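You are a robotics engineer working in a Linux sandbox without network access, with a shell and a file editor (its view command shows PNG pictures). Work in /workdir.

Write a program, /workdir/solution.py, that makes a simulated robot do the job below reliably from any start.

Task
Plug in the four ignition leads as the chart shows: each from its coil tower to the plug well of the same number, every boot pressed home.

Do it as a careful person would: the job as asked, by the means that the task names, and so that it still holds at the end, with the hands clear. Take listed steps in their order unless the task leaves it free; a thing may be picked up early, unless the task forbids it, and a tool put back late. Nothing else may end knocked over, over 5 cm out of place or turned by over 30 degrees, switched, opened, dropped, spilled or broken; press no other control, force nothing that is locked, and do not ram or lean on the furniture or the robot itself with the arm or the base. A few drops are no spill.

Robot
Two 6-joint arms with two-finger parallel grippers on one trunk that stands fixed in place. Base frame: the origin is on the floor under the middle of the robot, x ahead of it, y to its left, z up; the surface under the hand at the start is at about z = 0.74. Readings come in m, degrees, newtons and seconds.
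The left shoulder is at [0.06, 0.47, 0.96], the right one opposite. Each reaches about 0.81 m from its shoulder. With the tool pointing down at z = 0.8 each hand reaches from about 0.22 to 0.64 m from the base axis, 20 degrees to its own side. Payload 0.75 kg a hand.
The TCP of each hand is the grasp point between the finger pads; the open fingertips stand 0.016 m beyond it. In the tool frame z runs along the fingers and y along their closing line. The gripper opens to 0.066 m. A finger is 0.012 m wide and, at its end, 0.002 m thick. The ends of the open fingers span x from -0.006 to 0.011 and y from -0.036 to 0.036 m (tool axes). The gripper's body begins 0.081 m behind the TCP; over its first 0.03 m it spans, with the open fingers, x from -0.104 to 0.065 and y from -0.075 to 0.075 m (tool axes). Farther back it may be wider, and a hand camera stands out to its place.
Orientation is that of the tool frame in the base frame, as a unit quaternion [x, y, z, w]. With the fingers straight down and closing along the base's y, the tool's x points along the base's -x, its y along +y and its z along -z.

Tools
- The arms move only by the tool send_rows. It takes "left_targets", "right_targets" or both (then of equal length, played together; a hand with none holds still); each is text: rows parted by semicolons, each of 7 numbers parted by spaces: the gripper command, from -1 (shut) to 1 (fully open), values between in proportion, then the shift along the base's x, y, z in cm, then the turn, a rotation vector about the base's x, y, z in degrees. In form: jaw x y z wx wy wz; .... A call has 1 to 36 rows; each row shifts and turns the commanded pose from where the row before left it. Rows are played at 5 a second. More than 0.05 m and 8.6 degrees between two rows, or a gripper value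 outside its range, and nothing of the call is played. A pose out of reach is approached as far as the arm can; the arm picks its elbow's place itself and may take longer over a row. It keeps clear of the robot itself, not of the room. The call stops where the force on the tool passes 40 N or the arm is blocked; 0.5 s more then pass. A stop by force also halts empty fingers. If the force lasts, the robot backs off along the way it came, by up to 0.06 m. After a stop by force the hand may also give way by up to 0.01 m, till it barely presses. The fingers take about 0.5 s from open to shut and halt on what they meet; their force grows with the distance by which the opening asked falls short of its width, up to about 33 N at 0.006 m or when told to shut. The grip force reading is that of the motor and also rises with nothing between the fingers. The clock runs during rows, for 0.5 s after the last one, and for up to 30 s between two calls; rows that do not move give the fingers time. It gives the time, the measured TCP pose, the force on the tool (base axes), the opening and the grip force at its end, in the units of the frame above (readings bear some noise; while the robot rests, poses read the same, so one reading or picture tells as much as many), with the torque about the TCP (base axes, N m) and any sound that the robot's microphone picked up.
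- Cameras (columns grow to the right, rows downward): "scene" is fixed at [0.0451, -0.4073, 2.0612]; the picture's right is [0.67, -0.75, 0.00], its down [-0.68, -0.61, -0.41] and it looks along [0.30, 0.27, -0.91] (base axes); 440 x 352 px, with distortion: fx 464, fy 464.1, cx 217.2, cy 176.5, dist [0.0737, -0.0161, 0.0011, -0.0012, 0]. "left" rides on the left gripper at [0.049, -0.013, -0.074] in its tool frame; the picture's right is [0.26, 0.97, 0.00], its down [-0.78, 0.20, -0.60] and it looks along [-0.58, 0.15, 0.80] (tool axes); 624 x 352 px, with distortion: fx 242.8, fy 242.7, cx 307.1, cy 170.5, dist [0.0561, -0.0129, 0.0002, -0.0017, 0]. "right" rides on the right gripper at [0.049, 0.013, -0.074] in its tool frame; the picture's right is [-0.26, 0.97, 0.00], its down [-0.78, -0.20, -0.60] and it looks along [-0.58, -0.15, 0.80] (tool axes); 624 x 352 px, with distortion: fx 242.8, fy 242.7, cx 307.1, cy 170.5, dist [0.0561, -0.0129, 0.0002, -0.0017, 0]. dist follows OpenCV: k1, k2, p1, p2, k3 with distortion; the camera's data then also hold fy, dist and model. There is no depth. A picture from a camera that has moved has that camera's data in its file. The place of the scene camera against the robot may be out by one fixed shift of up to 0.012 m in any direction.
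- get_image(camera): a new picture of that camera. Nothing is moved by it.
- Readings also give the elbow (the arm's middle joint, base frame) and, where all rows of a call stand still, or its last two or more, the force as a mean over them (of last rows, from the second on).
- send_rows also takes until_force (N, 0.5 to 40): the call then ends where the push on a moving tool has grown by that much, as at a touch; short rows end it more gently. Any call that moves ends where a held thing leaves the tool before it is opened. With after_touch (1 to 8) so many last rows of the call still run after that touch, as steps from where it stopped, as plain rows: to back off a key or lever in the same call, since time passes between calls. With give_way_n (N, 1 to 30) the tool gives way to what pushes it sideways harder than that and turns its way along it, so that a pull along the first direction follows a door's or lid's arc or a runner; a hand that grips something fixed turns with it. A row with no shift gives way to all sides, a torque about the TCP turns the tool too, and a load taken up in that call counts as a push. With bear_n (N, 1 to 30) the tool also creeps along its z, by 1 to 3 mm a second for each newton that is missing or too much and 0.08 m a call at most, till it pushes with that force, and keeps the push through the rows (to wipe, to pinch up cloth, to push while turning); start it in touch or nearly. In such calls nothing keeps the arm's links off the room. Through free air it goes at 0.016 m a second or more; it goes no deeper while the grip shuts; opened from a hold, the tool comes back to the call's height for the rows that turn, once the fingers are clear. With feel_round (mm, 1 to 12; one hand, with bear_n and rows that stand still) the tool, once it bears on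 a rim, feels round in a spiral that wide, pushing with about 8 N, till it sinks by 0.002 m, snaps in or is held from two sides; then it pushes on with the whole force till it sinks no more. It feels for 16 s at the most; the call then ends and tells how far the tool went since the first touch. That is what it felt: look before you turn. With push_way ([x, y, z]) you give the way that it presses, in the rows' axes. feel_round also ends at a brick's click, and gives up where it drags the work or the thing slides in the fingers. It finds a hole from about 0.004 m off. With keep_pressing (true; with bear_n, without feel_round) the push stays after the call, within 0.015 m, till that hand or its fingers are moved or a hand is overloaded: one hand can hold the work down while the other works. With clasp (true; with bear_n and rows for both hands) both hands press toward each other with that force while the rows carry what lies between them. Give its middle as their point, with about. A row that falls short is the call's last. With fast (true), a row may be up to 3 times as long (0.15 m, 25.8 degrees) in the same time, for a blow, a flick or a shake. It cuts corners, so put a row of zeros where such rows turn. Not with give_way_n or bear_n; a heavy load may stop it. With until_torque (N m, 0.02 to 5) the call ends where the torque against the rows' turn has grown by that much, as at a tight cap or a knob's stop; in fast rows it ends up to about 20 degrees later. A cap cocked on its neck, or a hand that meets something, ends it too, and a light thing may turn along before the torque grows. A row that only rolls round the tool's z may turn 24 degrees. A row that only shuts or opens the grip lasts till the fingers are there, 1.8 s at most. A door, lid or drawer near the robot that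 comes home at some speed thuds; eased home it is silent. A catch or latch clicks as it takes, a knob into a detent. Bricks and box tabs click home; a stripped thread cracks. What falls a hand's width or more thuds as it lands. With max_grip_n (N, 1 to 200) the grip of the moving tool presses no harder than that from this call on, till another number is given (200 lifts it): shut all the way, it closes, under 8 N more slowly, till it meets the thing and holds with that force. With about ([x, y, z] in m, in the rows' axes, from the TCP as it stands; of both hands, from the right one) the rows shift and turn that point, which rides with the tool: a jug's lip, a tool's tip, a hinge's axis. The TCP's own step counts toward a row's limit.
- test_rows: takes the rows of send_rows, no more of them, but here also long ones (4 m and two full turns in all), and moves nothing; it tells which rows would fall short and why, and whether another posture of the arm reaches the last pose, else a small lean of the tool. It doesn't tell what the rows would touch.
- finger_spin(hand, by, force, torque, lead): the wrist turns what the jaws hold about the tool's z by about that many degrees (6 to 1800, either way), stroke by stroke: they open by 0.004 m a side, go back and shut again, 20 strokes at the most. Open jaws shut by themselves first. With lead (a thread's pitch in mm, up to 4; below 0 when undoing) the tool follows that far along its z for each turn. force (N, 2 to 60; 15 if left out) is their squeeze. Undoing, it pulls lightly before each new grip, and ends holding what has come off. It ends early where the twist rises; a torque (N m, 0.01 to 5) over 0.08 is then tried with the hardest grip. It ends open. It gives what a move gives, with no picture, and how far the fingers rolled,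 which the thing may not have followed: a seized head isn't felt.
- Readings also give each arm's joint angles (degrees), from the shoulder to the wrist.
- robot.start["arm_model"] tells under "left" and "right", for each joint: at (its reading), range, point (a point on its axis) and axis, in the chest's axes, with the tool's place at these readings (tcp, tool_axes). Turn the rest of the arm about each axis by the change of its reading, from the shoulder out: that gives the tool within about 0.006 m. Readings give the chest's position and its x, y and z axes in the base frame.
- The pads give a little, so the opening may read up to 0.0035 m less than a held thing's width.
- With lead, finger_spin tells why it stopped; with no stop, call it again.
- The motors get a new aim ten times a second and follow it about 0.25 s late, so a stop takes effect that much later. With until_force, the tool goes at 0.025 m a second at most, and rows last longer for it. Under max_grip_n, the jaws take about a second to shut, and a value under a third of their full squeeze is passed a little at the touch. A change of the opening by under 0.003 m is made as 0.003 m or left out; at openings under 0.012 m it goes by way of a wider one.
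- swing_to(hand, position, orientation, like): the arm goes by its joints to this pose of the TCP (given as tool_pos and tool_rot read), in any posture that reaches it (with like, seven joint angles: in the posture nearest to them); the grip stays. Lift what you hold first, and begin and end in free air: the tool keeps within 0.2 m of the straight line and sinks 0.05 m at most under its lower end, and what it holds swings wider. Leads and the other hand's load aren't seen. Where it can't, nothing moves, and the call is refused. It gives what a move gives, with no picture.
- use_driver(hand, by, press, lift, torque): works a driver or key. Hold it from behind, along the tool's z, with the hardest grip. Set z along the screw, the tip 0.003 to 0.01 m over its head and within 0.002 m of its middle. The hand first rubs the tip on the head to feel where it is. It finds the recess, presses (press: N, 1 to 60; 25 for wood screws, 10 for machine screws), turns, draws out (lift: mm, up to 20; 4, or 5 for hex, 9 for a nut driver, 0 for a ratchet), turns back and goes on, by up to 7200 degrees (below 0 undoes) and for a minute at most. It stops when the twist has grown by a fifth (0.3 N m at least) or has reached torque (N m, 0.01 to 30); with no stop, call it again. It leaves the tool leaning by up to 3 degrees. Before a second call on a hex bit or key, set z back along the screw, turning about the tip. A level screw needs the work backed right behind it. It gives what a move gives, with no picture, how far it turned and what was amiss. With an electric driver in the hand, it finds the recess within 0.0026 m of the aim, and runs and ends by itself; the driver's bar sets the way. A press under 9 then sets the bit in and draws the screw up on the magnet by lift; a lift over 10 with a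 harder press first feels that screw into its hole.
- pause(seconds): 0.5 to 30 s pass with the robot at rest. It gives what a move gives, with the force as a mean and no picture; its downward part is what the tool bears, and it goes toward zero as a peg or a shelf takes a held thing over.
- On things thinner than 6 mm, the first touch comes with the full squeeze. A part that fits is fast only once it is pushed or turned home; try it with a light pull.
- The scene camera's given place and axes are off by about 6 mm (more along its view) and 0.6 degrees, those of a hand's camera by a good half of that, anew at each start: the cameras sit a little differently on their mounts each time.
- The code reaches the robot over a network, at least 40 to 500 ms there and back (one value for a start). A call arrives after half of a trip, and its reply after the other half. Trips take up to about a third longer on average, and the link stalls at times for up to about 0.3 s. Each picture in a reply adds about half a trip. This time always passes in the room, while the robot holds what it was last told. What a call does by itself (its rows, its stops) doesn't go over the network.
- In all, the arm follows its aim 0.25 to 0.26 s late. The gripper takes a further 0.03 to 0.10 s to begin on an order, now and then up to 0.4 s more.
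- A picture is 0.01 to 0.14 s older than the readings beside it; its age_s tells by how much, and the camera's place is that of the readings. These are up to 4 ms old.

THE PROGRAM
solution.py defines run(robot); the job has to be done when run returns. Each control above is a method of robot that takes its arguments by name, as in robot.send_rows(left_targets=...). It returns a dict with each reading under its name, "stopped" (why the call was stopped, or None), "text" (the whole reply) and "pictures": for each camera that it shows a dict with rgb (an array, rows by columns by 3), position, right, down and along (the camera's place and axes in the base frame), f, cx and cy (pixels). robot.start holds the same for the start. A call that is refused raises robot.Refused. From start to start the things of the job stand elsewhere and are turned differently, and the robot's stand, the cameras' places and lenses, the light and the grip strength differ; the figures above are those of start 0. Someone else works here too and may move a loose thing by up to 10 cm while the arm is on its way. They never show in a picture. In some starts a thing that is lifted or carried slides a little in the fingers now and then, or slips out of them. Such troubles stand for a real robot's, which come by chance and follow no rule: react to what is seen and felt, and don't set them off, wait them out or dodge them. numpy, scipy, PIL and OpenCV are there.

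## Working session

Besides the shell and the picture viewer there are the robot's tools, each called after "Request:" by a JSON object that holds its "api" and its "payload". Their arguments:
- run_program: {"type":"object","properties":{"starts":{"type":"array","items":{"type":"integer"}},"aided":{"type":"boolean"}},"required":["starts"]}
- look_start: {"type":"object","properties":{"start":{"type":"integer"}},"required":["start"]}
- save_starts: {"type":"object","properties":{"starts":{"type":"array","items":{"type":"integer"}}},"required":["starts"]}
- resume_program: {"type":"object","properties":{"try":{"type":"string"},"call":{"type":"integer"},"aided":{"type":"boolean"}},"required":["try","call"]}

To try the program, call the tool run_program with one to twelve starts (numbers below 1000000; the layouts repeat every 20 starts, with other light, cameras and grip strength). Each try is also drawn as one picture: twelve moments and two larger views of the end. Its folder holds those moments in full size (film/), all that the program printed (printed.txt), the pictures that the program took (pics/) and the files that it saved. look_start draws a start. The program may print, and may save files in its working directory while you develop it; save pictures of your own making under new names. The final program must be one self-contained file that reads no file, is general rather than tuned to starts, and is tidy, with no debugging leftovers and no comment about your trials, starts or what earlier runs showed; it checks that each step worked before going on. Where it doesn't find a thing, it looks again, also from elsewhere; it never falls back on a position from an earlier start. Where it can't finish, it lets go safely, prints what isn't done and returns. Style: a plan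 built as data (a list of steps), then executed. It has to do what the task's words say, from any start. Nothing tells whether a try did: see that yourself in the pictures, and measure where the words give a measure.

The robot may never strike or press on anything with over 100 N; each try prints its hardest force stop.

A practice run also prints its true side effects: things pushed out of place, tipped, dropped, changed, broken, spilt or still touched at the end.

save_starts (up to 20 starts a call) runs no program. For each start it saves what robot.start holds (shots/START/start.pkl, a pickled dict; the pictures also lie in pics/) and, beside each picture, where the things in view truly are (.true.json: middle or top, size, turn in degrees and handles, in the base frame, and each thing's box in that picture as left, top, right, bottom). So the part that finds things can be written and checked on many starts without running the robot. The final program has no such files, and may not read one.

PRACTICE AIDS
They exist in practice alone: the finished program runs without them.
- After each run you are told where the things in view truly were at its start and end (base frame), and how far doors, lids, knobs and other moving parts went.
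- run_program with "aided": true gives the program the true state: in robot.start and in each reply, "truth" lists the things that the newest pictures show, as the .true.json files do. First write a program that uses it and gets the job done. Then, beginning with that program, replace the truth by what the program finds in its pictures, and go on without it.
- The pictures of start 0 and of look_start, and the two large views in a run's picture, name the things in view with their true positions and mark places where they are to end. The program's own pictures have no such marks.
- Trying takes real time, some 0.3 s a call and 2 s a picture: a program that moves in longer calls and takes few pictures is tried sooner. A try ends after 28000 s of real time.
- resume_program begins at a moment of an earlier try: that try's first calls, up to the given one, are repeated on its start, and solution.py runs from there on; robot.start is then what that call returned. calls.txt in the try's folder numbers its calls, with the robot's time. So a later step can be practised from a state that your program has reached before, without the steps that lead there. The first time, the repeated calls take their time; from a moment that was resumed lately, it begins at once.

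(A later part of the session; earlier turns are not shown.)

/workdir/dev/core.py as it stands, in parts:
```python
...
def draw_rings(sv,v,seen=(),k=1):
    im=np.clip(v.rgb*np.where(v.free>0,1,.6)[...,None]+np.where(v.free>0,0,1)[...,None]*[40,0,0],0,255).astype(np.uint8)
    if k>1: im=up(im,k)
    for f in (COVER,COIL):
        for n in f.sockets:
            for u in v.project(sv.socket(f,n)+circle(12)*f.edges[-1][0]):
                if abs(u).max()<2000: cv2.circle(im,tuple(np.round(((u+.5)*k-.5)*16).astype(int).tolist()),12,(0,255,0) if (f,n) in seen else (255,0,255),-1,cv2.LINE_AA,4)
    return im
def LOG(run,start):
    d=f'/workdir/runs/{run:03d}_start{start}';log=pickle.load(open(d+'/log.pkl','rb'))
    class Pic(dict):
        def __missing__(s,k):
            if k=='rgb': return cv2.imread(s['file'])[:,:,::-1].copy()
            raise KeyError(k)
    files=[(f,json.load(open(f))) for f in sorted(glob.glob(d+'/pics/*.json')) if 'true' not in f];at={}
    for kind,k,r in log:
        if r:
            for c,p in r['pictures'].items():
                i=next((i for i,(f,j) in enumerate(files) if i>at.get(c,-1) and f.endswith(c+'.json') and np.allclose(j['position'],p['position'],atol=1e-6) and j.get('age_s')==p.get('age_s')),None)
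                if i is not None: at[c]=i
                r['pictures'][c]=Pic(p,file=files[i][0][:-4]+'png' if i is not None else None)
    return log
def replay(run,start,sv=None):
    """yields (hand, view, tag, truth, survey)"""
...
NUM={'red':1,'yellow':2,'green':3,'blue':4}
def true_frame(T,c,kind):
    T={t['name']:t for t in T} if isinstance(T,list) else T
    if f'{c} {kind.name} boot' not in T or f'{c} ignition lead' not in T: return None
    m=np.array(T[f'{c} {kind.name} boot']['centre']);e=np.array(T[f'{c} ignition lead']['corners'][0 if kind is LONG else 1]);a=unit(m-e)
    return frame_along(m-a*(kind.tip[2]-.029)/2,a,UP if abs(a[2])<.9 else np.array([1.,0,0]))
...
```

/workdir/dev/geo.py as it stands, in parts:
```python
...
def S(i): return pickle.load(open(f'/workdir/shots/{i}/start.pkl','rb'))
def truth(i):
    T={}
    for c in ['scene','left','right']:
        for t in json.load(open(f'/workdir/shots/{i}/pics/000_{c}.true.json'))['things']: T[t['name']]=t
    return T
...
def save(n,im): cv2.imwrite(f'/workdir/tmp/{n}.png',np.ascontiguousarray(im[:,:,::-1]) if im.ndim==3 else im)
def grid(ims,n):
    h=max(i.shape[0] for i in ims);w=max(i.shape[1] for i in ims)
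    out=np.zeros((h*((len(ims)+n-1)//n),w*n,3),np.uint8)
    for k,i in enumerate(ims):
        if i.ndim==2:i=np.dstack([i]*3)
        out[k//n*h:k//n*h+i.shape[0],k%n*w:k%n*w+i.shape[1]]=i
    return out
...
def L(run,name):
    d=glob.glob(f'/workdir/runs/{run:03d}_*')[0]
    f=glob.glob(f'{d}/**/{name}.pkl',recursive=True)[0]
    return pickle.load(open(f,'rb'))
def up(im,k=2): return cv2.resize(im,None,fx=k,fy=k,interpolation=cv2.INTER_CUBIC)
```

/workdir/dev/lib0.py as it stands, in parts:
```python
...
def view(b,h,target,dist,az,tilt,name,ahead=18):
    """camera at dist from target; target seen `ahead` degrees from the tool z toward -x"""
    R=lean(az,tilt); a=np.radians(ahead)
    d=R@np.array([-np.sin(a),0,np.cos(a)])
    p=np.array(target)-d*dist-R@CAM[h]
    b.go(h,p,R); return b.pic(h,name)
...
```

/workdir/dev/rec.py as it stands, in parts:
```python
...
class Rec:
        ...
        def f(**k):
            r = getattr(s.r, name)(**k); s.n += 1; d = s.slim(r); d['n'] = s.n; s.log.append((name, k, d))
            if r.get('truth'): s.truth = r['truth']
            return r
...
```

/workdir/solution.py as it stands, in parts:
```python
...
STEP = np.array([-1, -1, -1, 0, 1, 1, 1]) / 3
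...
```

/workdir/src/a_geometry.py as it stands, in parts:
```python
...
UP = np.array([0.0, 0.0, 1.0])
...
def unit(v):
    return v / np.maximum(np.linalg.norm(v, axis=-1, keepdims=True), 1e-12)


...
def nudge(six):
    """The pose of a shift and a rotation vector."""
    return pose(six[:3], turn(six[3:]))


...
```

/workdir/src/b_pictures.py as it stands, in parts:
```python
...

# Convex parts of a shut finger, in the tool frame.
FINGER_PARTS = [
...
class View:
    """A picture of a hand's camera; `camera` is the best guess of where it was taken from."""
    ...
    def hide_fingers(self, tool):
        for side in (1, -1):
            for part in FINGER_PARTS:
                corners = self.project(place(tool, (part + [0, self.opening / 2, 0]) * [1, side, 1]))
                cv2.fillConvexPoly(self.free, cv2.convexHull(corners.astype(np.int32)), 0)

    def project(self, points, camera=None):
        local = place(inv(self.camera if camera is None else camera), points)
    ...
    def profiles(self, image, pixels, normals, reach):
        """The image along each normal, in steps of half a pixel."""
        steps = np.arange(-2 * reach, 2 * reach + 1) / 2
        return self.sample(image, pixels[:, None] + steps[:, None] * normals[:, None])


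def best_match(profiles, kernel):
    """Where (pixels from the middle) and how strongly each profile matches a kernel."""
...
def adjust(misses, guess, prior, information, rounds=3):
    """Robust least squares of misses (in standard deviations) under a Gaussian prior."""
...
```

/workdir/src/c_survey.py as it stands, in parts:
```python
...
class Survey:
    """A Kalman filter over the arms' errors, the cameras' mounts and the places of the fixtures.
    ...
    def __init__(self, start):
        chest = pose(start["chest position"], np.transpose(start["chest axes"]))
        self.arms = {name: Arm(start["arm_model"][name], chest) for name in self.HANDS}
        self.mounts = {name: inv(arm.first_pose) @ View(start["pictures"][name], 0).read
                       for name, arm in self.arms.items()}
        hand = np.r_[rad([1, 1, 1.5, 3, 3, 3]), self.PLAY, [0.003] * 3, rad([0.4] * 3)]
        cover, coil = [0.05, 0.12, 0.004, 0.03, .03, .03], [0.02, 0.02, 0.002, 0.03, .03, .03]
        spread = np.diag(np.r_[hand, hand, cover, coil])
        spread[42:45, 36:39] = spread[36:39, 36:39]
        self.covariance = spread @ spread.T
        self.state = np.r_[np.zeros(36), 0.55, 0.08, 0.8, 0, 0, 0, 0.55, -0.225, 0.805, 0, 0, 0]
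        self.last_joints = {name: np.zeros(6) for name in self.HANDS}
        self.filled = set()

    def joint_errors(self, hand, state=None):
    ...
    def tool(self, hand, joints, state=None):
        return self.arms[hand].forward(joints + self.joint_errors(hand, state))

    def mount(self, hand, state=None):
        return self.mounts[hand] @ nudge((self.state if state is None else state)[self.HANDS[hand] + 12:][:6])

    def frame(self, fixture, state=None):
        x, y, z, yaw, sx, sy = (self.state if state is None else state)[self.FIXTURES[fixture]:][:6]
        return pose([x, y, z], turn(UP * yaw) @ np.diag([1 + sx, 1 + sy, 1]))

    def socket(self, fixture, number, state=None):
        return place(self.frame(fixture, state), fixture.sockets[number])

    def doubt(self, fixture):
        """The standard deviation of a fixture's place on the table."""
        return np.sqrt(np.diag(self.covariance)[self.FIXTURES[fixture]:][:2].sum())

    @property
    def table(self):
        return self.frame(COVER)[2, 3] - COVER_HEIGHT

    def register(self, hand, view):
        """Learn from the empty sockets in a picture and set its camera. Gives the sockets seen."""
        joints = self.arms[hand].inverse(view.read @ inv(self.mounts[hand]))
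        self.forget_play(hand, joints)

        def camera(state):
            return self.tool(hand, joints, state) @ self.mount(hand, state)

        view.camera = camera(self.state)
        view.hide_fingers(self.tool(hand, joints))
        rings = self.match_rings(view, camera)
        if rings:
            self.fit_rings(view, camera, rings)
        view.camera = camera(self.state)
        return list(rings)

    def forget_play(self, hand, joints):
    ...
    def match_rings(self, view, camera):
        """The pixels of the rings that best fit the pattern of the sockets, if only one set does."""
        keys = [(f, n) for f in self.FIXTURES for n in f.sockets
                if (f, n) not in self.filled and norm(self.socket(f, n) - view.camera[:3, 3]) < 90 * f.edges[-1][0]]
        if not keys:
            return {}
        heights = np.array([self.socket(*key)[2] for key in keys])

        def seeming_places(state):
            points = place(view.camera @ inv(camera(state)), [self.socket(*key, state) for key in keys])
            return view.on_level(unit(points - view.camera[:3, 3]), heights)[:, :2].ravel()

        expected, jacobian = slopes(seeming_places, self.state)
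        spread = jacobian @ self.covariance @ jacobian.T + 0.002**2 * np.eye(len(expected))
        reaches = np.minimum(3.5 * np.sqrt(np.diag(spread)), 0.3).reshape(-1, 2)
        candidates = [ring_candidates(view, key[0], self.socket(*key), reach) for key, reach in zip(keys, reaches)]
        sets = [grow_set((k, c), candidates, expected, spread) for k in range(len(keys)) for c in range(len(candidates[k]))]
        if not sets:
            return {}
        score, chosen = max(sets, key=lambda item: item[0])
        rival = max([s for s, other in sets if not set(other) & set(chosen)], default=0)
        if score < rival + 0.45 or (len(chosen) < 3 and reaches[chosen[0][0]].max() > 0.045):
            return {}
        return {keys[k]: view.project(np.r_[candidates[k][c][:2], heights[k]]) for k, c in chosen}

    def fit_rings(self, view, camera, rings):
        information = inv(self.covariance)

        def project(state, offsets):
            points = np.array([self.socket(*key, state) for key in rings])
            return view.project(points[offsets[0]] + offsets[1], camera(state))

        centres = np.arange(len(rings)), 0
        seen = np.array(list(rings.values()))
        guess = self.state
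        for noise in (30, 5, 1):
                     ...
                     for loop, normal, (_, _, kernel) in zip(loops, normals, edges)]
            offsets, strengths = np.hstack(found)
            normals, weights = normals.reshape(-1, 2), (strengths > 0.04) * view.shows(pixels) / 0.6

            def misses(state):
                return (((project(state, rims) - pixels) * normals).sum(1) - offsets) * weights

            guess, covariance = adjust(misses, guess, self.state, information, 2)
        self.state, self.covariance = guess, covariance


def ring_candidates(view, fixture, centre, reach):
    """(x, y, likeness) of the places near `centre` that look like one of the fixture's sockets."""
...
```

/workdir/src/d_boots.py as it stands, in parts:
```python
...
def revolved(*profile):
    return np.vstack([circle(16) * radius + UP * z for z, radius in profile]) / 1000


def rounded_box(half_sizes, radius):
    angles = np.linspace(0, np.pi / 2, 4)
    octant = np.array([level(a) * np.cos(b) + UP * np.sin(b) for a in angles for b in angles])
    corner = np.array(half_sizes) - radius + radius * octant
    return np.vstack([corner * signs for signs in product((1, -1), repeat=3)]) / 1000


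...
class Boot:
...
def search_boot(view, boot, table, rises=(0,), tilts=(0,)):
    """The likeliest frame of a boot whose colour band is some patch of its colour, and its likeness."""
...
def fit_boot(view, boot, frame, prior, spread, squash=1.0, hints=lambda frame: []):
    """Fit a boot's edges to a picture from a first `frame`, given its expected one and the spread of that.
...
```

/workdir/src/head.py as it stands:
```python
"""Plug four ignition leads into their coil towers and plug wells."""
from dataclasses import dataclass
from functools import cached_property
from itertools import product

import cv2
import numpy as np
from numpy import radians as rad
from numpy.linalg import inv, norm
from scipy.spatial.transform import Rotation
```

View /workdir/tmp/a.png

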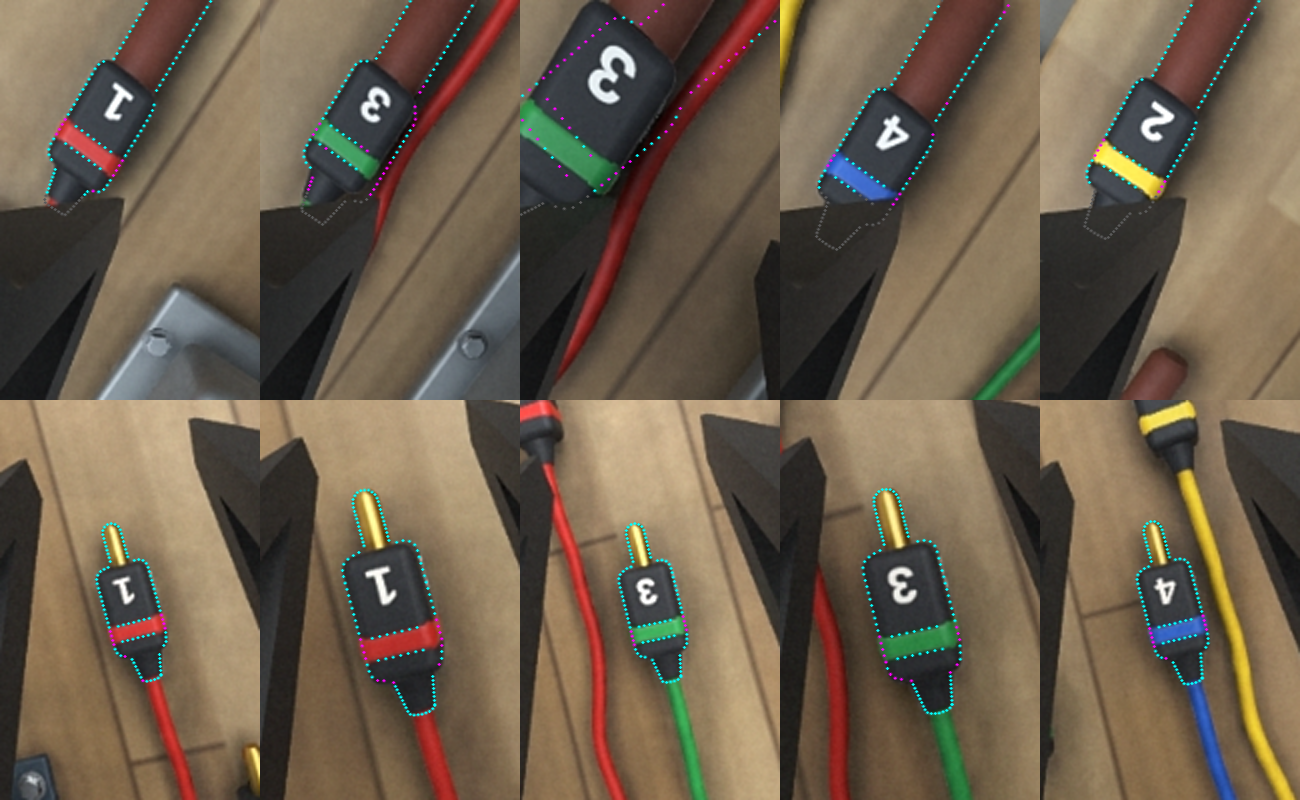

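```bash
cd /workdir/dev; python -c "
from core import *
ims=[]
for h,v,tag,T,sv in replay(10,0):
    o=sv.HANDS[h]
    if v.rings or tag in('s','over','first'):
        print(h,tag,[f.name[2]+str(k) for f,k in v.rings],np.degrees(sv.state[o:o+6]).round(1),(sv.state[o+12:o+15]*1000).round(1),sv.state[36:].round(3))
        ims.append(draw_rings(sv,v,v.rings))
save('a',grid([ims[i] for i in (0,2,9,10,11,12)],2))
"
```

```text
left first ['v3', 'v2', 'v1', 'v4'] [ 0.1 -0.2 -0.3 -0.8 -1.4 -0.9] [ 0.  -0.  -0.1] [ 0.568  0.007  0.8    0.006  0.    -0.004  0.568 -0.298  0.805  0.     0.     0.   ]
left s ['v1', 'v2'] [ 0.1 -0.1 -0.1 -0.9 -1.6 -0.9] [-1.5  0.3  0.5] [ 0.571  0.005  0.8    0.003  0.    -0.005  0.571 -0.3    0.805  0.     0.     0.   ]
left s ['v1'] [ 0.1 -0.1 -0.1 -1.  -1.6 -0.9] [-1.   0.3  0.4] [ 0.572  0.006  0.8    0.003  0.    -0.005  0.572 -0.299  0.805  0.     0.     0.   ]
left s ['v3', 'v1', 'v2'] [ 0.1 -0.   0.2 -1.2 -2.  -0.7] [-1.  2.  0.] [ 0.573  0.006  0.799  0.006  0.    -0.006  0.573 -0.299  0.804  0.     0.     0.   ]
left s ['v4', 'v3', 'v2', 'v1', 'i3'] [-0.   0.   0.1 -1.1 -2.  -0.9] [-0.7  2.1 -0. ] [ 0.574  0.007  0.8    0.006  0.    -0.005  0.567 -0.243  0.804 -0.002  0.     0.004]
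left over ['i1', 'v1', 'v3', 'v4', 'i3'] [-0.4 -0.   0.1 -1.2 -2.1 -1. ] [-0.1  3.2 -0.5] [ 0.577  0.011  0.801  0.008  0.    -0.006  0.573 -0.248  0.798  0.063 -0.053  0.021]
left over ['v2', 'v4', 'v1', 'i3', 'i1'] [-1.   0.1 -0.  -1.2 -2.  -0.9] [-0.1  3.1 -0.4] [ 0.583  0.017  0.8    0.023  0.    -0.006  0.583 -0.247  0.795  0.068 -0.06   0.027]
left over ['i3', 'v2', 'i1'] [-0.8 -0.1  0.5 -1.2 -2.2 -1.3] [-0.   2.5 -0.4] [ 0.579  0.014  0.8    0.009  0.    -0.005  0.578 -0.258  0.79   0.061 -0.04   0.018]
left red long 0.09 ['v1'] [-0.6  0.1  0.2 -1.1 -2.1 -1.1] [-0.2  3.5 -1.2] [ 0.577  0.012  0.8    0.009  0.    -0.005  0.577 -0.259  0.79   0.063 -0.04   0.018]
right first ['v1', 'v3', 'i3', 'i2', 'i4', 'i1'] [-0.2  0.7 -0.3  9.  -4.  -1.8] [-0.5  0.1  1.5] [ 0.571  0.006  0.801 -0.004  0.    -0.005  0.568 -0.265  0.791  0.05  -0.038  0.005]
right s ['i1', 'i2', 'i4'] [ 0.6  0.9  0.4  7.8 -6.3 -1.5] [-4.  -2.2 -3.2] [ 0.572  0.007  0.802 -0.004  0.    -0.005  0.569 -0.263  0.792  0.047 -0.036 -0.007]
right s [] [ 0.6  0.9  0.4  7.8 -6.3 -1.5] [-4.  -2.2 -3.2] [ 0.572  0.007  0.802 -0.004  0.    -0.005  0.569 -0.263  0.792  0.047 -0.036 -0.007]
right s ['i3', 'i1'] [ 1.1  1.  -0.6  7.  -6.2 -1. ] [-4.  -2.2 -1.5] [ 0.575  0.01   0.803  0.     0.    -0.006  0.572 -0.26   0.794  0.05  -0.035 -0.007]
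right over ['i3', 'i2', 'i1', 'i4'] [ 2.1  2.  -1.7  5.1 -5.3  1. ] [-7.3  5.1 -3. ] [ 0.574  0.008  0.804  0.002  0.    -0.006  0.571 -0.26   0.795  0.049 -0.031 -0.005]
right over ['i2', 'i4'] [ 2.1  1.9 -1.5  5.1 -5.5  0.9] [-6.7  5.  -2.9] [ 0.575  0.008  0.804  0.003  0.    -0.006  0.572 -0.26   0.795  0.05  -0.029 -0.004]
right over [] [ 2.1  1.9 -1.5  5.1 -5.5  0.9] [-6.7  5.  -2.9] [ 0.575  0.008  0.804  0.003  0.    -0.006  0.572 -0.26   0.795  0.05  -0.029 -0.004]
```

View /workdir/tmp/a.png

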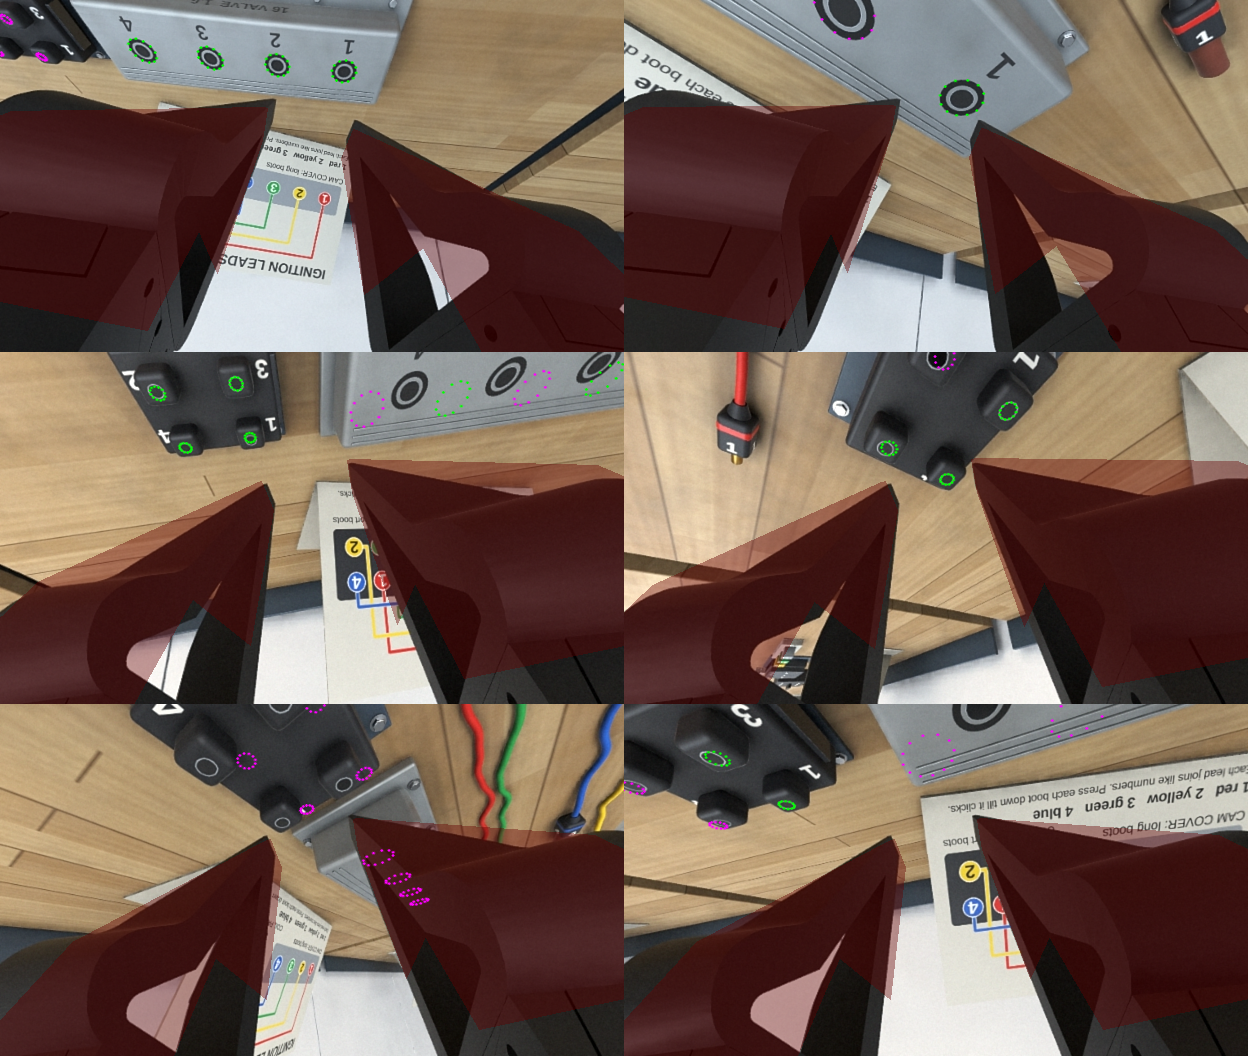

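```bash
cd /workdir/dev; python -c "
from core import *
a=L(3,'short_right')['rgb'];b=[v for h,v,tag,T,sv in replay(10,0) if tag=='green short 0.09'][0].rgb.astype(np.uint8)
g=lambda im:(255*(im/255.)**.6).astype(np.uint8)
save('a',grid([up(g(a[90:220,150:480]),3),up(g(b[90:220,150:480]),3)],1))
"
```

```text
(no output)
```

View /workdir/tmp/a.png

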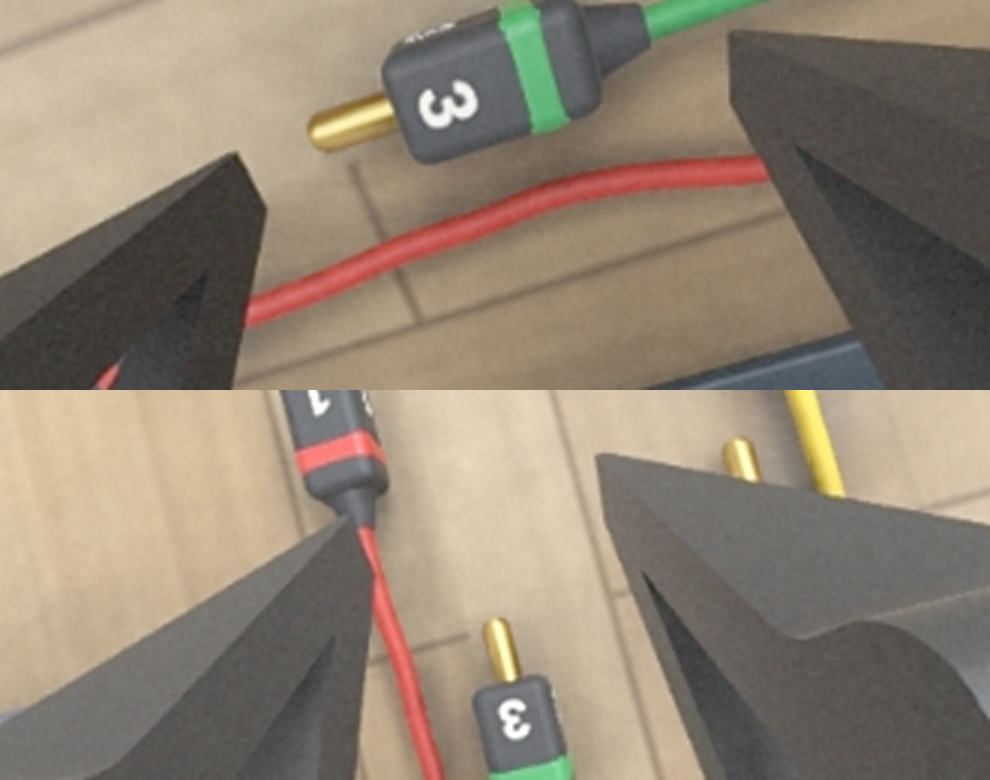

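```bash
cd /workdir/dev; cat > m3.py <<'E'
from core import *
from scipy.optimize import least_squares
V=[]
for i in range(20):
    s=S(i);sv=Survey(s)
    for h in('left','right'):
        v=View(s['pictures'][h],.066);V.append((len(V),v,sv.mounts[h]))
for st in(0,1):
    for h,v,tag,T,sv in replay(10,st):
        if tag in('s','over') : V.append((2*st+(h=='right'),v,sv.mounts[h]))
P=np.array([[.0215,.016,-.035],[.006,.002,.016],[.006,0,.016],[-.006,0,.016],[-.016,0,-.03]])
def pts(P,op):
    E=[]
    for side in(1,-1):
        for a,b,t0,t1,n in((1,0,.05,.6,10),(2,3,.2,.8,5),(3,4,.05,.5,10)):
            E.append((P[a]+(P[b]-P[a])*np.linspace(t0,t1,n)[:,None]+[0,op/2,0])*[1,side,1])
    return E
M=np.zeros((40,6));P0=P.copy()
for it,reach in enumerate((16,12,8,5,4,4)):
    obs=[]
    for k,v,m in V:
        cam=m@nudge(M[k]);px=[v.project(e,cam) for e in pts(P,v.opening)];N=[]
        for j,p in enumerate(px):
            n=unit(p[-1]-p[0])[::-1]*[1,-1];n*=(1 if j%3==0 else -1)*(1 if j<3 else -1);N.append(np.tile(n,(len(p),1)))
        px=np.vstack(px);N=np.vstack(N);off,s=best_match(v.profiles(v.grey,px,N,reach),STEP);obs.append((px+N*off[:,None],N,(s>.15)*1.))
    def one(P,Mk,i):
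        k,v,m=V[i];u,N,w=obs[i];return ((v.project(np.vstack(pts(P,v.opening)),m@nudge(Mk))-u)*N).sum(1)*w/(.5 if it>2 else 2)
    def res(x):
        P=x[:15].reshape(5,3)/1e3;M=x[15:].reshape(40,6)/1e3
        return np.r_[np.concatenate([one(P,M[V[i][0]],i) for i in range(len(V))]),(M/[.002,.002,.002,.004,.004,.004]).ravel(),((P-P0)/.004).ravel()]
    r=least_squares(res,np.r_[P.ravel(),M.ravel()]*1e3,loss='soft_l1',max_nfev=8);P=r.x[:15].reshape(5,3)/1e3;M=r.x[15:].reshape(40,6)/1e3
    print(it,(P*1000).round(1).tolist(),np.median(abs(r.fun[r.fun!=0])),np.mean([o[2].mean() for o in obs]))
print((M[:6]*1000).round(1),(M.std(0)*1000).round(1),(M.mean(0)*1000).round(1),(abs(M).max(0)*1000).round(1))
print([round(float(np.median(abs(one(P,M[V[i][0]],i)[obs[i][2]>0]))),1) for i in range(len(V))])
E
time python m3.py
```

```text
0 [[20.3, 18.8, -34.6], [7.2, 4.1, 16.7], [6.0, -0.7, 16.2], [-3.7, 0.9, 15.8], [-16.5, 3.8, -29.9]] 0.2672561570006212 0.9184848484848485
1 [[18.2, 23.4, -33.4], [8.3, 3.4, 15.1], [6.6, -0.5, 15.6], [-1.8, 0.2, 17.1], [-18.9, 5.1, -28.7]] 0.1100269921976414 0.9681818181818181
2 [[18.5, 24.2, -34.7], [8.2, 2.8, 15.9], [6.3, -0.1, 16.0], [-1.4, -0.0, 16.2], [-18.5, 5.0, -28.4]] 0.07319742929937795 0.9851515151515151
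3 [[19.2, 25.3, -38.0], [8.5, 3.2, 14.4], [6.2, 0.0, 16.3], [-1.4, -0.0, 16.3], [-17.4, 4.4, -28.0]] 0.18666352432495925 0.9806060606060606
4 [[18.7, 24.1, -35.2], [7.8, 1.7, 18.0], [6.2, 0.1, 16.3], [-1.4, -0.0, 16.3], [-17.7, 4.5, -28.8]] 0.18188792530025566 0.9775757575757575
5 [[18.5, 23.7, -34.4], [8.2, 2.5, 15.9], [5.9, 0.1, 16.3], [-1.4, -0.0, 16.3], [-17.2, 4.4, -27.6]] 0.1796483057009859 0.9781818181818183
[[-1.4  4.3 -2.5 -5.2 -2.7 -1.5]
 [-1.1 -0.5  1.6  2.7 -0.7 -3.1]
 [ 1.2  0.9 -1.9 -3.6 -4.1 -4.9]
 [ 1.3 -0.8 -1.9  4.3  3.6  4.9]
 [-2.4 -0.2 -4.9 -0.5 -0.7 -0.5]
 [-2.  -0.7 -5.9  1.9 -1.   4.1]] [2.1 1.8 3.6 2.4 1.6 3.7] [ 0.4 -0.  -0.1 -0.   0.3  0.4] [ 4.6  4.3  7.8  6.6  4.1 13.6]
[0.3, 0.2, 0.2, 0.2, 0.1, 0.1, 0.1, 0.2, 0.2, 0.1, 0.2, 0.1, 0.1, 0.1, 0.2, 0.1, 0.1, 0.2, 0.1, 0.1, 0.1, 0.2, 0.3, 0.1, 0.1, 0.3, 0.2, 0.2, 0.2, 0.2, 0.2, 0.2, 0.1, 0.1, 0.2, 0.2, 0.1, 0.2, 0.2, 0.1, 0.1, 0.1, 0.2, 0.1, 0.2, 0.2, 0.2, 0.1, 0.2, 0.2, 0.1, 0.2, 0.2, 0.2, 0.1, 0.3, 0.3, 0.2, 0.2, 0.2, 0.2, 0.2, 0.4, 0.3, 0.3, 0.2]
real	1m32.761s
user	1m41.254s
sys	0m0.725s
```

```bash
cd /workdir; python - <<'E'
s=open('/workdir/src/b_pictures.py').read()
a=s.index('# Convex parts');b=s.index('STEP =')
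s=s[:a]+'''# The outer edge, the end and the inner edge of a shut finger, and its knuckle, in the tool frame.
FINGER_EDGES = np.array([[[14.4, 15.2, -14.3], [8.7, 3.6, 13.4]], [[4.5, 0, 16.3], [0, 0, 16.3]],
                         [[-2.2, 0.2, 14.1], [-9.3, 2.2, -5.6]]]) / 1000
FINGER_PARTS = [np.array([[18.5, 23.7, -34.4], [8.2, 2.5, 15.9], [6, 0, 16.3], [-1.4, 0, 16.3], [-23, 6, -44],
                          [-5, 35, -60]]) / 1000,
                np.array([[18, 20, -32], [23, 30, -41], [26, 34, -50], [23, 34, -62], [15, 8, -62]]) / 1000]
'''+s[b:]
s=s.replace('''                cv2.fillConvexPoly(self.free, cv2.convexHull(corners.astype(np.int32)), 0)
''','''                cv2.fillConvexPoly(self.free, cv2.convexHull(corners.astype(np.int32)), 0)
        self.free = cv2.erode(self.free, np.ones((5, 5)))
''')
open('/workdir/src/b_pictures.py','w').write(s)
s=open('/workdir/src/c_survey.py').read()
s=s.replace("self.PLAY, [0.003] * 3, rad([0.4] * 3)]","self.PLAY, 0.0025, 0.0025, 0.004, rad([0.35] * 3)]")
s=s.replace("        self.filled = set()\n","        self.found, self.filled = set(), set()\n")
a=s.index('    def doubt(self');b=s.index('    @property\n    def table')
s=s[:a]+s[b:]
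s=s.replace('''        view.camera = camera(self.state)
        view.hide_fingers(self.tool(hand, joints))
        rings = self.match_rings(view, camera)
        if rings:
            self.fit_rings(view, camera, rings)
        view.camera = camera(self.state)
        return list(rings)
''','''        if view.opening > 0.03 and self.finger_fits[hand] < 3:
            self.fit_fingers(hand, view)
        view.camera = camera(self.state)
        view.hide_fingers(self.tool(hand, joints))
        rings = self.trusted(hand, self.match_rings(view, camera))
        while rings:
            state, covariance, sharp = self.fit_rings(view, camera, rings)
            if len(sharp) == len(rings):
                self.state, self.covariance = state, covariance
                self.found |= {hand} | {fixture for fixture, _ in rings}
                break
            rings = self.trusted(hand, sharp)
        view.camera = camera(self.state)
        return list(rings)

    def trusted(self, hand, rings):
        """A fixture is first known by all its rings, and a hand's errors by three."""
        whole = {f for f in self.FIXTURES if all((f, n) in rings for n in f.sockets)}
        rings = {key: pixel for key, pixel in rings.items() if key[0] in whole | self.found}
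        return rings if hand in self.found or len(rings) >= 3 else {}

    def fit_fingers(self, hand, view):
        """Learn where the camera sits from the outline of the open fingers."""
        lines = [(np.linspace(*edge[::side], 8) + [0, view.opening / 2, 0]) * [1, side, 1]
                 for side in (1, -1) for edge in FINGER_EDGES]
        guess, information = self.state, inv(self.covariance)
        for reach, noise in ((18, 4), (12, 2.5), (6, 1.5), (4, 1.5)):
            pixels = view.project(lines, self.mount(hand, guess))
            normals = np.repeat(unit(pixels[:, -1] - pixels[:, 0])[:, ::-1] * [-1, 1], 8, 0)
            pixels = pixels.reshape(-1, 2)
            offsets, strengths = best_match(view.profiles(view.grey, pixels, normals, reach), STEP)

            def misses(state):
                moved = view.project(np.vstack(lines), self.mount(hand, state)) - pixels
                return ((moved * normals).sum(1) - offsets) * (strengths > 0.15) / noise

            guess, covariance = adjust(misses, guess, self.state, information, 2)
        if np.mean((strengths > 0.15) & (abs(offsets) < 1)) > 0.7:
            self.state, self.covariance = guess, covariance
            self.finger_fits[hand] += 1
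''')
s=s.replace("        self.found, self.filled = set(), set()\n","        self.finger_fits = {name: 0 for name in self.HANDS}\n        self.found, self.filled = set(), set()\n")
s=s.replace("if score < rival + 0.45 or (len(chosen) < 3 and reaches[chosen[0][0]].max() > 0.045):","if score < rival + 0.4:")
s=s.replace('''    def fit_rings(self, view, camera, rings):
''','''    def fit_rings(self, view, camera, rings):
        """The state and covariance that fit the rings' edges, and the rings whose edges agree."""
''')
s=s.replace('''        self.state, self.covariance = guess, covariance


def ring_c''','''        agreed = np.bincount(rims[0], abs(misses(guess)) + 9 * (weights == 0) < 1.5) / np.bincount(rims[0])
        self.agreed = agreed
        return guess, covariance, {key: rings[key] for key, share in zip(rings, agreed) if share > 0.45}


def ring_c''')
s=s.replace("cover, coil = [0.05, 0.12, 0.004, 0.03, .03, .03], [0.02, 0.02, 0.002, 0.03, .03, .03]","cover, coil = [0.05, 0.12, 0.004, 0.03, .01, .01], [0.012, 0.012, 0.002, 0.03, .01, .01]")
open('/workdir/src/c_survey.py','w').write(s)
E
cd dev; python -c "
from core import *
ims=[]
for st in (0,1):
  for h,v,tag,T,sv in replay(10,st):
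    o=sv.HANDS[h]
    if v.rings or tag in('s','over','first'):
        print(h,tag,[f.name[2]+str(k) for f,k in v.rings],sv.agreed.round(1),np.degrees(sv.state[o:o+6]).round(1),(sv.state[o+12:o+15]*1000).round(1),sv.finger_fits[h])
        ims.append(draw_rings(sv,v,v.rings))
  print(sv.state[36:])
save('a',grid([ims[i] for i in (0,9)],2))
"
```

```text
left first ['v1', 'v2', 'v3', 'v4'] [1. 1. 1. 1.] [ 0.1  0.  -0.  -0.6 -1.6 -0.8] [-1.5  4.4 -2.1] 1
left s ['v1'] [1.] [ 0.2  0.1  0.1 -1.  -1.9 -0.5] [-1.4  4.5 -2.3] 2
left s ['v1'] [1.] [ 0.2  0.2  0.  -1.1 -1.8 -0.4] [-1.4  4.5 -2.4] 3
left s ['v1', 'v3', 'v2'] [1.  1.  0.9] [ 0.2  0.1  0.1 -1.2 -1.8 -0.4] [-1.4  4.4 -2.3] 3
left s ['v4', 'v3', 'v2', 'v1'] [1.  1.  1.  0.9] [ 0.1  0.2 -0.1 -1.  -1.9 -0.7] [-1.3  4.4 -2.4] 3
left over ['v3', 'v1', 'v4'] [1. 1. 1.] [ 0.1  0.1  0.1 -1.  -2.  -0.7] [-1.2  4.4 -2.4] 3
left over ['v1', 'v4', 'v2'] [1. 1. 1.] [ 0.1  0.1  0.1 -1.1 -2.  -0.7] [-1.2  4.4 -2.4] 3
left over ['v2'] [1.] [ 0.1  0.1  0.1 -1.1 -2.  -0.7] [-1.2  4.4 -2.4] 3
left red long 0.09 ['v1'] [1.] [ 0.1  0.1  0.1 -1.  -2.  -0.7] [-1.1  4.4 -2.4] 3
right first ['i2', 'i3', 'i1', 'i4', 'v4'] [1. 1. 1. 1. 1.] [-0.5 -0.  -0.3  3.3 -3.2  2.2] [-1.1 -0.7  1.5] 1
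right s ['i4', 'i1', 'i2'] [1. 1. 1.] [-0.6  0.1 -0.3  3.5 -3.5  1.7] [-1.1 -0.7  1.6] 2
right s ['i1', 'i3', 'i4'] [1. 1. 1.] [-0.7  0.2 -0.4  3.6 -3.7  1.2] [-1.1 -0.7  1.6] 3
right s ['i3', 'i1', 'i4'] [1. 1. 1.] [-0.6  0.2 -0.4  3.6 -3.8  1.5] [-1.  -0.7  1.6] 3
right over ['i2', 'i3', 'i4', 'i1'] [1. 1. 1. 1.] [-0.6  0.2 -0.4  3.6 -3.8  1.4] [-1.2 -0.7  1.6] 3
right over ['i2', 'i4'] [1. 1.] [-0.6  0.2 -0.4  3.6 -3.8  1.4] [-1.1 -0.7  1.6] 3
right over ['i1', 'i3'] [0.9 1. ] [-0.6  0.2 -0.4  3.6 -3.8  1.4] [-1.1 -0.7  1.6] 3
[ 0.5747  0.0095  0.8018  0.011   0.     -0.005   0.5784 -0.2966  0.8053  0.0091  0.0012  0.001 ]
left first ['v3', 'v4', 'v1', 'v2'] [1. 1. 1. 1.] [-0.  -0.   0.1  1.5  0.9  0.5] [ 0.8  1.1 -1.7] 1
left s ['v1', 'v2'] [1.  0.8] [-0.1  0.2  0.   1.5  0.6  0.2] [ 0.9  0.8 -1.6] 2
left s ['v1'] [1.] [-0.1  0.1  0.2  1.3  0.6  0.3] [ 0.9  0.8 -1.7] 3
left s ['v3', 'v1', 'v2'] [1. 1. 1.] [-0.1  0.1  0.1  1.2  0.6  0.4] [ 0.9  0.8 -1.7] 3
left s ['v3', 'v4', 'v2', 'v1'] [1.  1.  1.  0.9] [-0.1  0.1  0.1  1.2  0.6  0.4] [ 1.   0.8 -1.7] 3
left over ['v1', 'v4', 'v3'] [1. 1. 1.] [-0.1  0.2  0.   1.2  0.6  0.4] [ 1.1  0.8 -1.7] 3
left over ['v2', 'v4', 'v1'] [1. 1. 1.] [-0.1  0.2  0.1  1.2  0.6  0.4] [ 1.1  0.8 -1.7] 3
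left over ['v4', 'v2', 'v3'] [1. 1. 1.] [-0.1  0.1  0.1  1.2  0.6  0.4] [ 1.1  0.8 -1.7] 3
left red long 0.09 ['v2', 'v3'] [1. 1.] [-0.1  0.1  0.1  1.2  0.6  0.4] [ 1.1  0.7 -1.7] 3
left red long 0.03 ['v2', 'v3'] [0.9 1. ] [-0.1  0.1  0.1  1.2  0.6  0.3] [ 1.1  0.8 -1.7] 3
left green long 0.09 ['v3', 'v4', 'v1'] [1.  1.  0.7] [-0.1  0.1  0.1  1.2  0.6  0.4] [ 1.1  0.8 -1.7] 3
left blue long 0.09 ['v3'] [1.] [-0.1  0.1  0.1  1.2  0.6  0.3] [ 1.1  0.8 -1.7] 3
left blue long 0.03 ['v3'] [1.] [-0.1  0.1  0.1  1.2  0.6  0.4] [ 1.1  0.8 -1.7] 3
right first ['v4', 'i2', 'i3', 'i4', 'i1', 'v3'] [1. 1. 1. 1. 1. 1.] [ 0.6  0.1  0.3 -2.5  1.1  1.4] [ 1.8 -1.1 -1.8] 1
right s ['i1', 'i4', 'i2'] [1. 1. 1.] [ 0.7  0.1  0.3 -2.7  1.   1.5] [ 1.7 -1.1 -1.7] 2
right s ['i1', 'i4', 'i3'] [1. 1. 1.] [ 0.7  0.2  0.3 -2.8  1.   1.5] [ 1.7 -1.  -1.8] 3
right s ['v3', 'i3', 'v4', 'i1', 'i4'] [0.6 1.  1.  1.  1. ] [ 0.7  0.1  0.3 -2.8  1.1  1.5] [ 1.7 -1.1 -1.8] 3
right over ['v3', 'i4', 'i2', 'i1', 'i3'] [0.9 1.  1.  1.  1. ] [ 0.6  0.1  0.4 -2.8  1.1  1.5] [ 1.5 -1.1 -1.9] 3
right over ['i4', 'i2'] [1. 1.] [ 0.6  0.1  0.4 -2.8  1.1  1.5] [ 1.5 -1.1 -1.9] 3
right over ['i3', 'i1'] [1.  0.8] [ 0.6  0.1  0.4 -2.7  1.1  1.5] [ 1.5 -1.1 -1.9] 3
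right red short 0.09 ['i2'] [1.] [ 0.6  0.1  0.4 -2.7  1.1  1.5] [ 1.5 -1.1 -1.8] 3
[ 0.5601 -0.0009  0.7995 -0.0012  0.     -0.0031  0.5599 -0.3072  0.8037 -0.0016 -0.001  -0.0013]
```

View /workdir/tmp/a.png

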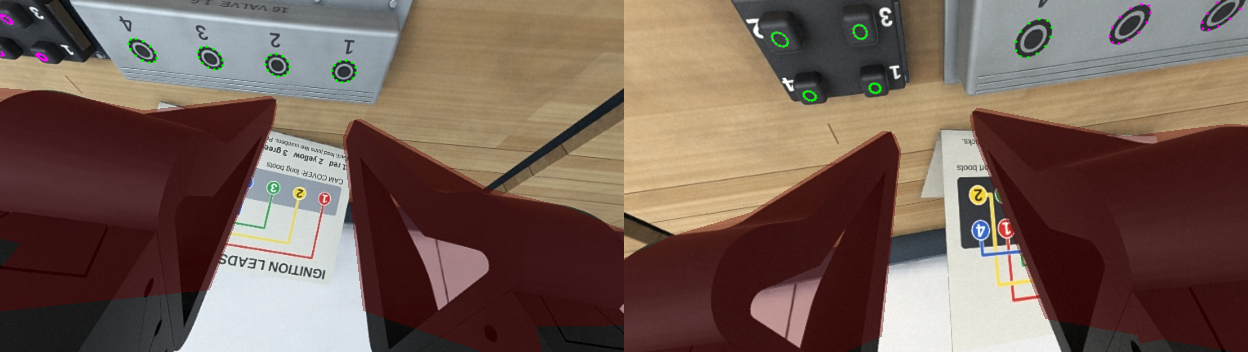

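```bash
cd /workdir/dev; cat > m4.py <<'E'
from core import *
import core
# fit boot dims with level constraint
D=[]
for st in (0,1):
  TT=truth(st)
  for h,v,tag,T,sv in replay(10,st):
    for c in NUM:
      for kind in (LONG,SHORT):
        b=Boot(NUM[c],c,kind);F,s=search_boot(v,b,sv.table);tf=true_frame(TT,c,kind)
        if s<.3 or norm(F[:3,3]-v.camera[:3,3])>.22: continue
        G,q=fit_boot(v,b,F,F,np.r_[[.008]*3,rad([15,15,20])])
        if q>.75: D.append((v,b,G,sv.table));print(st,h,tag,b,round(s,2),round(q,2),((G-tf)[:3,3]*1000).round(1),np.degrees(np.cross(tf[:3,2],G[:3,2])).round(1),round((G[2,3]-sv.table)*1000,1))
def build(p):
    hw,r,z0,z1,c0,c1,cz,b0,b1,pr,pz,sr,sz,ch,bh=p
    core.BODY=rounded_box((hw,hw,(z1-z0)/2),r)+UP*(z1+z0)/2000;core.CONE=revolved((z0,c0),(cz,c1));core.BAND_EDGES=(b0/1000,b1/1000);core.BOOT_HALF=bh/1000
    SHORT.nose=revolved((z1,pr),(pz-pr,pr),(pz-pr*.5,pr*.866),(pz-pr*.134,pr*.5),(pz,0));LONG.nose=revolved((z1,sr),(sz-ch,sr),(sz,sr-ch))
p0=np.array([10,3.5,-17,17,6.2,3.8,-29,-10.5,-4.5,3.6,34,7.75,57,1.5,10.2])
def cost(p):
    build(p);tot=0;pit=[]
    for i,(v,b,G,tb) in enumerate(D):
        H,q=fit_boot(v,b,G,G,np.r_[[.008]*3,rad([15,15,20])],hints=lambda F:[F[2,2]/.01*.3]);g,cov,px,off,ok,sh=fit_boot.last
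        tot+=np.sum(np.where(ok,np.minimum(off**2,1),1)[sh])/sh.sum();pit.append((H[2,2]*57,(H[2,3]-tb)*1000))
    return tot/len(D),np.mean(pit,0),np.std(pit,0)
p=p0.copy();best=cost(p);print(best)
for step in (.6,.4,.25,.15):
    for j in range(len(p)):
        if j==3: continue
        for sg in (1,-1):
            imp=False
            while True:
                q=p.copy();q[j]+=sg*step;c=cost(q)
                if c[0]<best[0]-3e-4: p,best,imp=q,c,True
                else: break
            if imp: break
    print(p.round(2).tolist(),best,flush=True)
E
time python m4.py
```

```text
0 left red long 0.09 long boot 1 (red) 0.41 0.9 [ 6.8 -0.2  3.6] [-3.6  0.   0.6] 12.3
0 left blue long 0.09 long boot 3 (green) 0.77 0.84 [ 5.2 -0.2  2.7] [-1.9  0.  -0.6] 11.4
0 left blue long 0.09 long boot 4 (blue) 0.38 0.94 [7.2 0.7 2.9] [-1.4  0.   1.3] 11.7
0 left yellow long 0.09 long boot 1 (red) 0.52 0.93 [ 2.1 -0.2  4.1] [-1.9  0.  -0.9] 12.8
0 left yellow long 0.09 long boot 2 (yellow) 0.33 0.9 [6.  1.2 1.9] [ 0.3 -0.  -0.7] 11.0
0 left yellow long 0.03 long boot 1 (red) 0.74 0.93 [ 1.9 -0.1  3.1] [-1.4  0.  -1.1] 11.9
0 right red short 0.09 short boot 1 (red) 0.49 0.9 [14.   4.8  5.8] [-3.2  0.   0.1] 14.0
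0 right red short 0.03 short boot 1 (red) 0.62 0.9 [14.2  4.5  3.4] [-4.   0.   0.3] 11.6
0 right green short 0.09 short boot 1 (red) 0.37 0.86 [11.9  9.3  8.4] [0.2 0.  1. ] 16.6
0 right green short 0.09 short boot 3 (green) 0.56 0.93 [13.3  4.9  4.3] [-3.5  0.1  1.1] 12.6
0 right green short 0.03 short boot 1 (red) 0.75 0.82 [12.3  8.5  5.1] [-0.1  0.   0.8] 13.3
0 right green short 0.03 short boot 3 (green) 0.63 0.89 [13.5  4.5  2.7] [-4.   0.1  1.1] 10.9
0 right blue short 0.09 short boot 2 (yellow) 0.8 0.84 [14.3  5.4  4.1] [-2.4 -0.1  1.1] 12.3
0 right blue short 0.09 short boot 4 (blue) 0.66 0.9 [13.4  3.8  4.2] [-4.  -0.  -0.2] 12.5
0 right blue short 0.03 short boot 1 (red) 0.65 0.85 [9.8 7.  4.9] [-0.2  0.   0.4] 13.1
0 right blue short 0.03 short boot 2 (yellow) 0.66 0.86 [14.4  6.3  4.5] [-0.9 -0.   1.2] 12.8
0 right blue short 0.03 short boot 4 (blue) 0.58 0.88 [13.5  3.7  2.9] [-4.2 -0.  -0.2] 11.1
0 right yellow short 0.09 short boot 2 (yellow) 0.76 0.91 [14.3  3.3  4.9] [-4.1 -0.1  0.4] 13.1
0 right yellow short 0.09 short boot 4 (blue) 0.66 0.89 [12.9  0.8  7.3] [-1.9 -0.  -0. ] 15.5
0 right yellow short 0.03 short boot 2 (yellow) 0.68 0.87 [14.8  3.5  3.4] [-4.4 -0.2  0.5] 11.6
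1 left yellow long 0.09 long boot 3 (green) 0.77 0.89 [-8.4 -8.6  4. ] [-1.2 -0.1 -0.7] 13.7
1 left yellow long 0.03 long boot 3 (green) 0.44 0.89 [-8.7 -8.9  2.5] [-1.  -0.1 -0.8] 12.1
1 right red short 0.09 short boot 1 (red) 0.73 0.91 [-5.2 -3.3  2.1] [-4.9 -0.  -1.2] 12.6
1 right red short 0.03 short boot 1 (red) 0.7 0.9 [-5.6 -2.9  0.1] [-4.2 -0.  -0.9] 10.6
1 right green short 0.09 short boot 3 (green) 0.84 0.9 [-5.1 -3.6  1.9] [-5.1 -0.4  0.8] 12.4
1 right green short 0.03 short boot 3 (green) 0.8 0.86 [-5.5 -3.1 -0.4] [-4.7 -0.3  1.1] 10.0
1 right blue short 0.09 short boot 4 (blue) 0.9 0.9 [-5.3 -2.7  2. ] [-5.1 -0.2  0.5] 12.5
1 right blue short 0.03 short boot 3 (green) 0.34 0.92 [-9.6 -1.4  2.3] [-0.3 -0.   0.1] 12.8
1 right blue short 0.03 short boot 4 (blue) 0.94 0.89 [-5.8 -2.4  0.2] [-4.7 -0.2  0.6] 10.7
1 right yellow short 0.09 short boot 2 (yellow) 0.77 0.89 [-4.9 -3.5  1.2] [-7.3 -1.   0.2] 11.8
1 right yellow short 0.03 short boot 2 (yellow) 0.86 0.89 [-5.1 -3.  -0.5] [-6.4 -0.9  0.3] 10.1
(np.float64(0.2851963773140578), array([ 1.7301, 12.4596]), array([2.4404, 1.5383]))
[10.0, 2.9, -17.6, 17.0, 6.8, 3.8, -28.4, -9.9, -4.5, 3.6, 34.6, 7.75, 56.4, 1.5, 10.2] (np.float64(0.1806915694064128), array([ 2.3807, 10.7477]), array([1.1618, 1.2416]))
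[10.0, 2.9, -17.2, 17.0, 6.8, 3.8, -27.6, -9.9, -4.5, 3.6, 34.6, 7.75, 56.4, 2.3, 10.2] (np.float64(0.1673383175597714), array([ 1.1778, 11.8684]), array([0.5305, 1.5295]))
[10.0, 3.15, -17.2, 17.0, 6.8, 4.05, -27.35, -9.9, -4.5, 3.6, 34.35, 7.5, 56.15, 2.3, 10.2] (np.float64(0.15914320174198157), array([ 1.4197, 12.6944]), array([0.4731, 1.5324]))
[10.0, 3.3, -17.2, 17.0, 6.65, 4.05, -27.2, -9.9, -4.65, 3.6, 34.35, 7.5, 56.15, 2.3, 10.2] (np.float64(0.15418280803088544), array([ 0.8671, 13.1978]), array([0.4272, 1.4578]))
real	1m2.282s
user	1m2.046s
sys	0m0.560s
```

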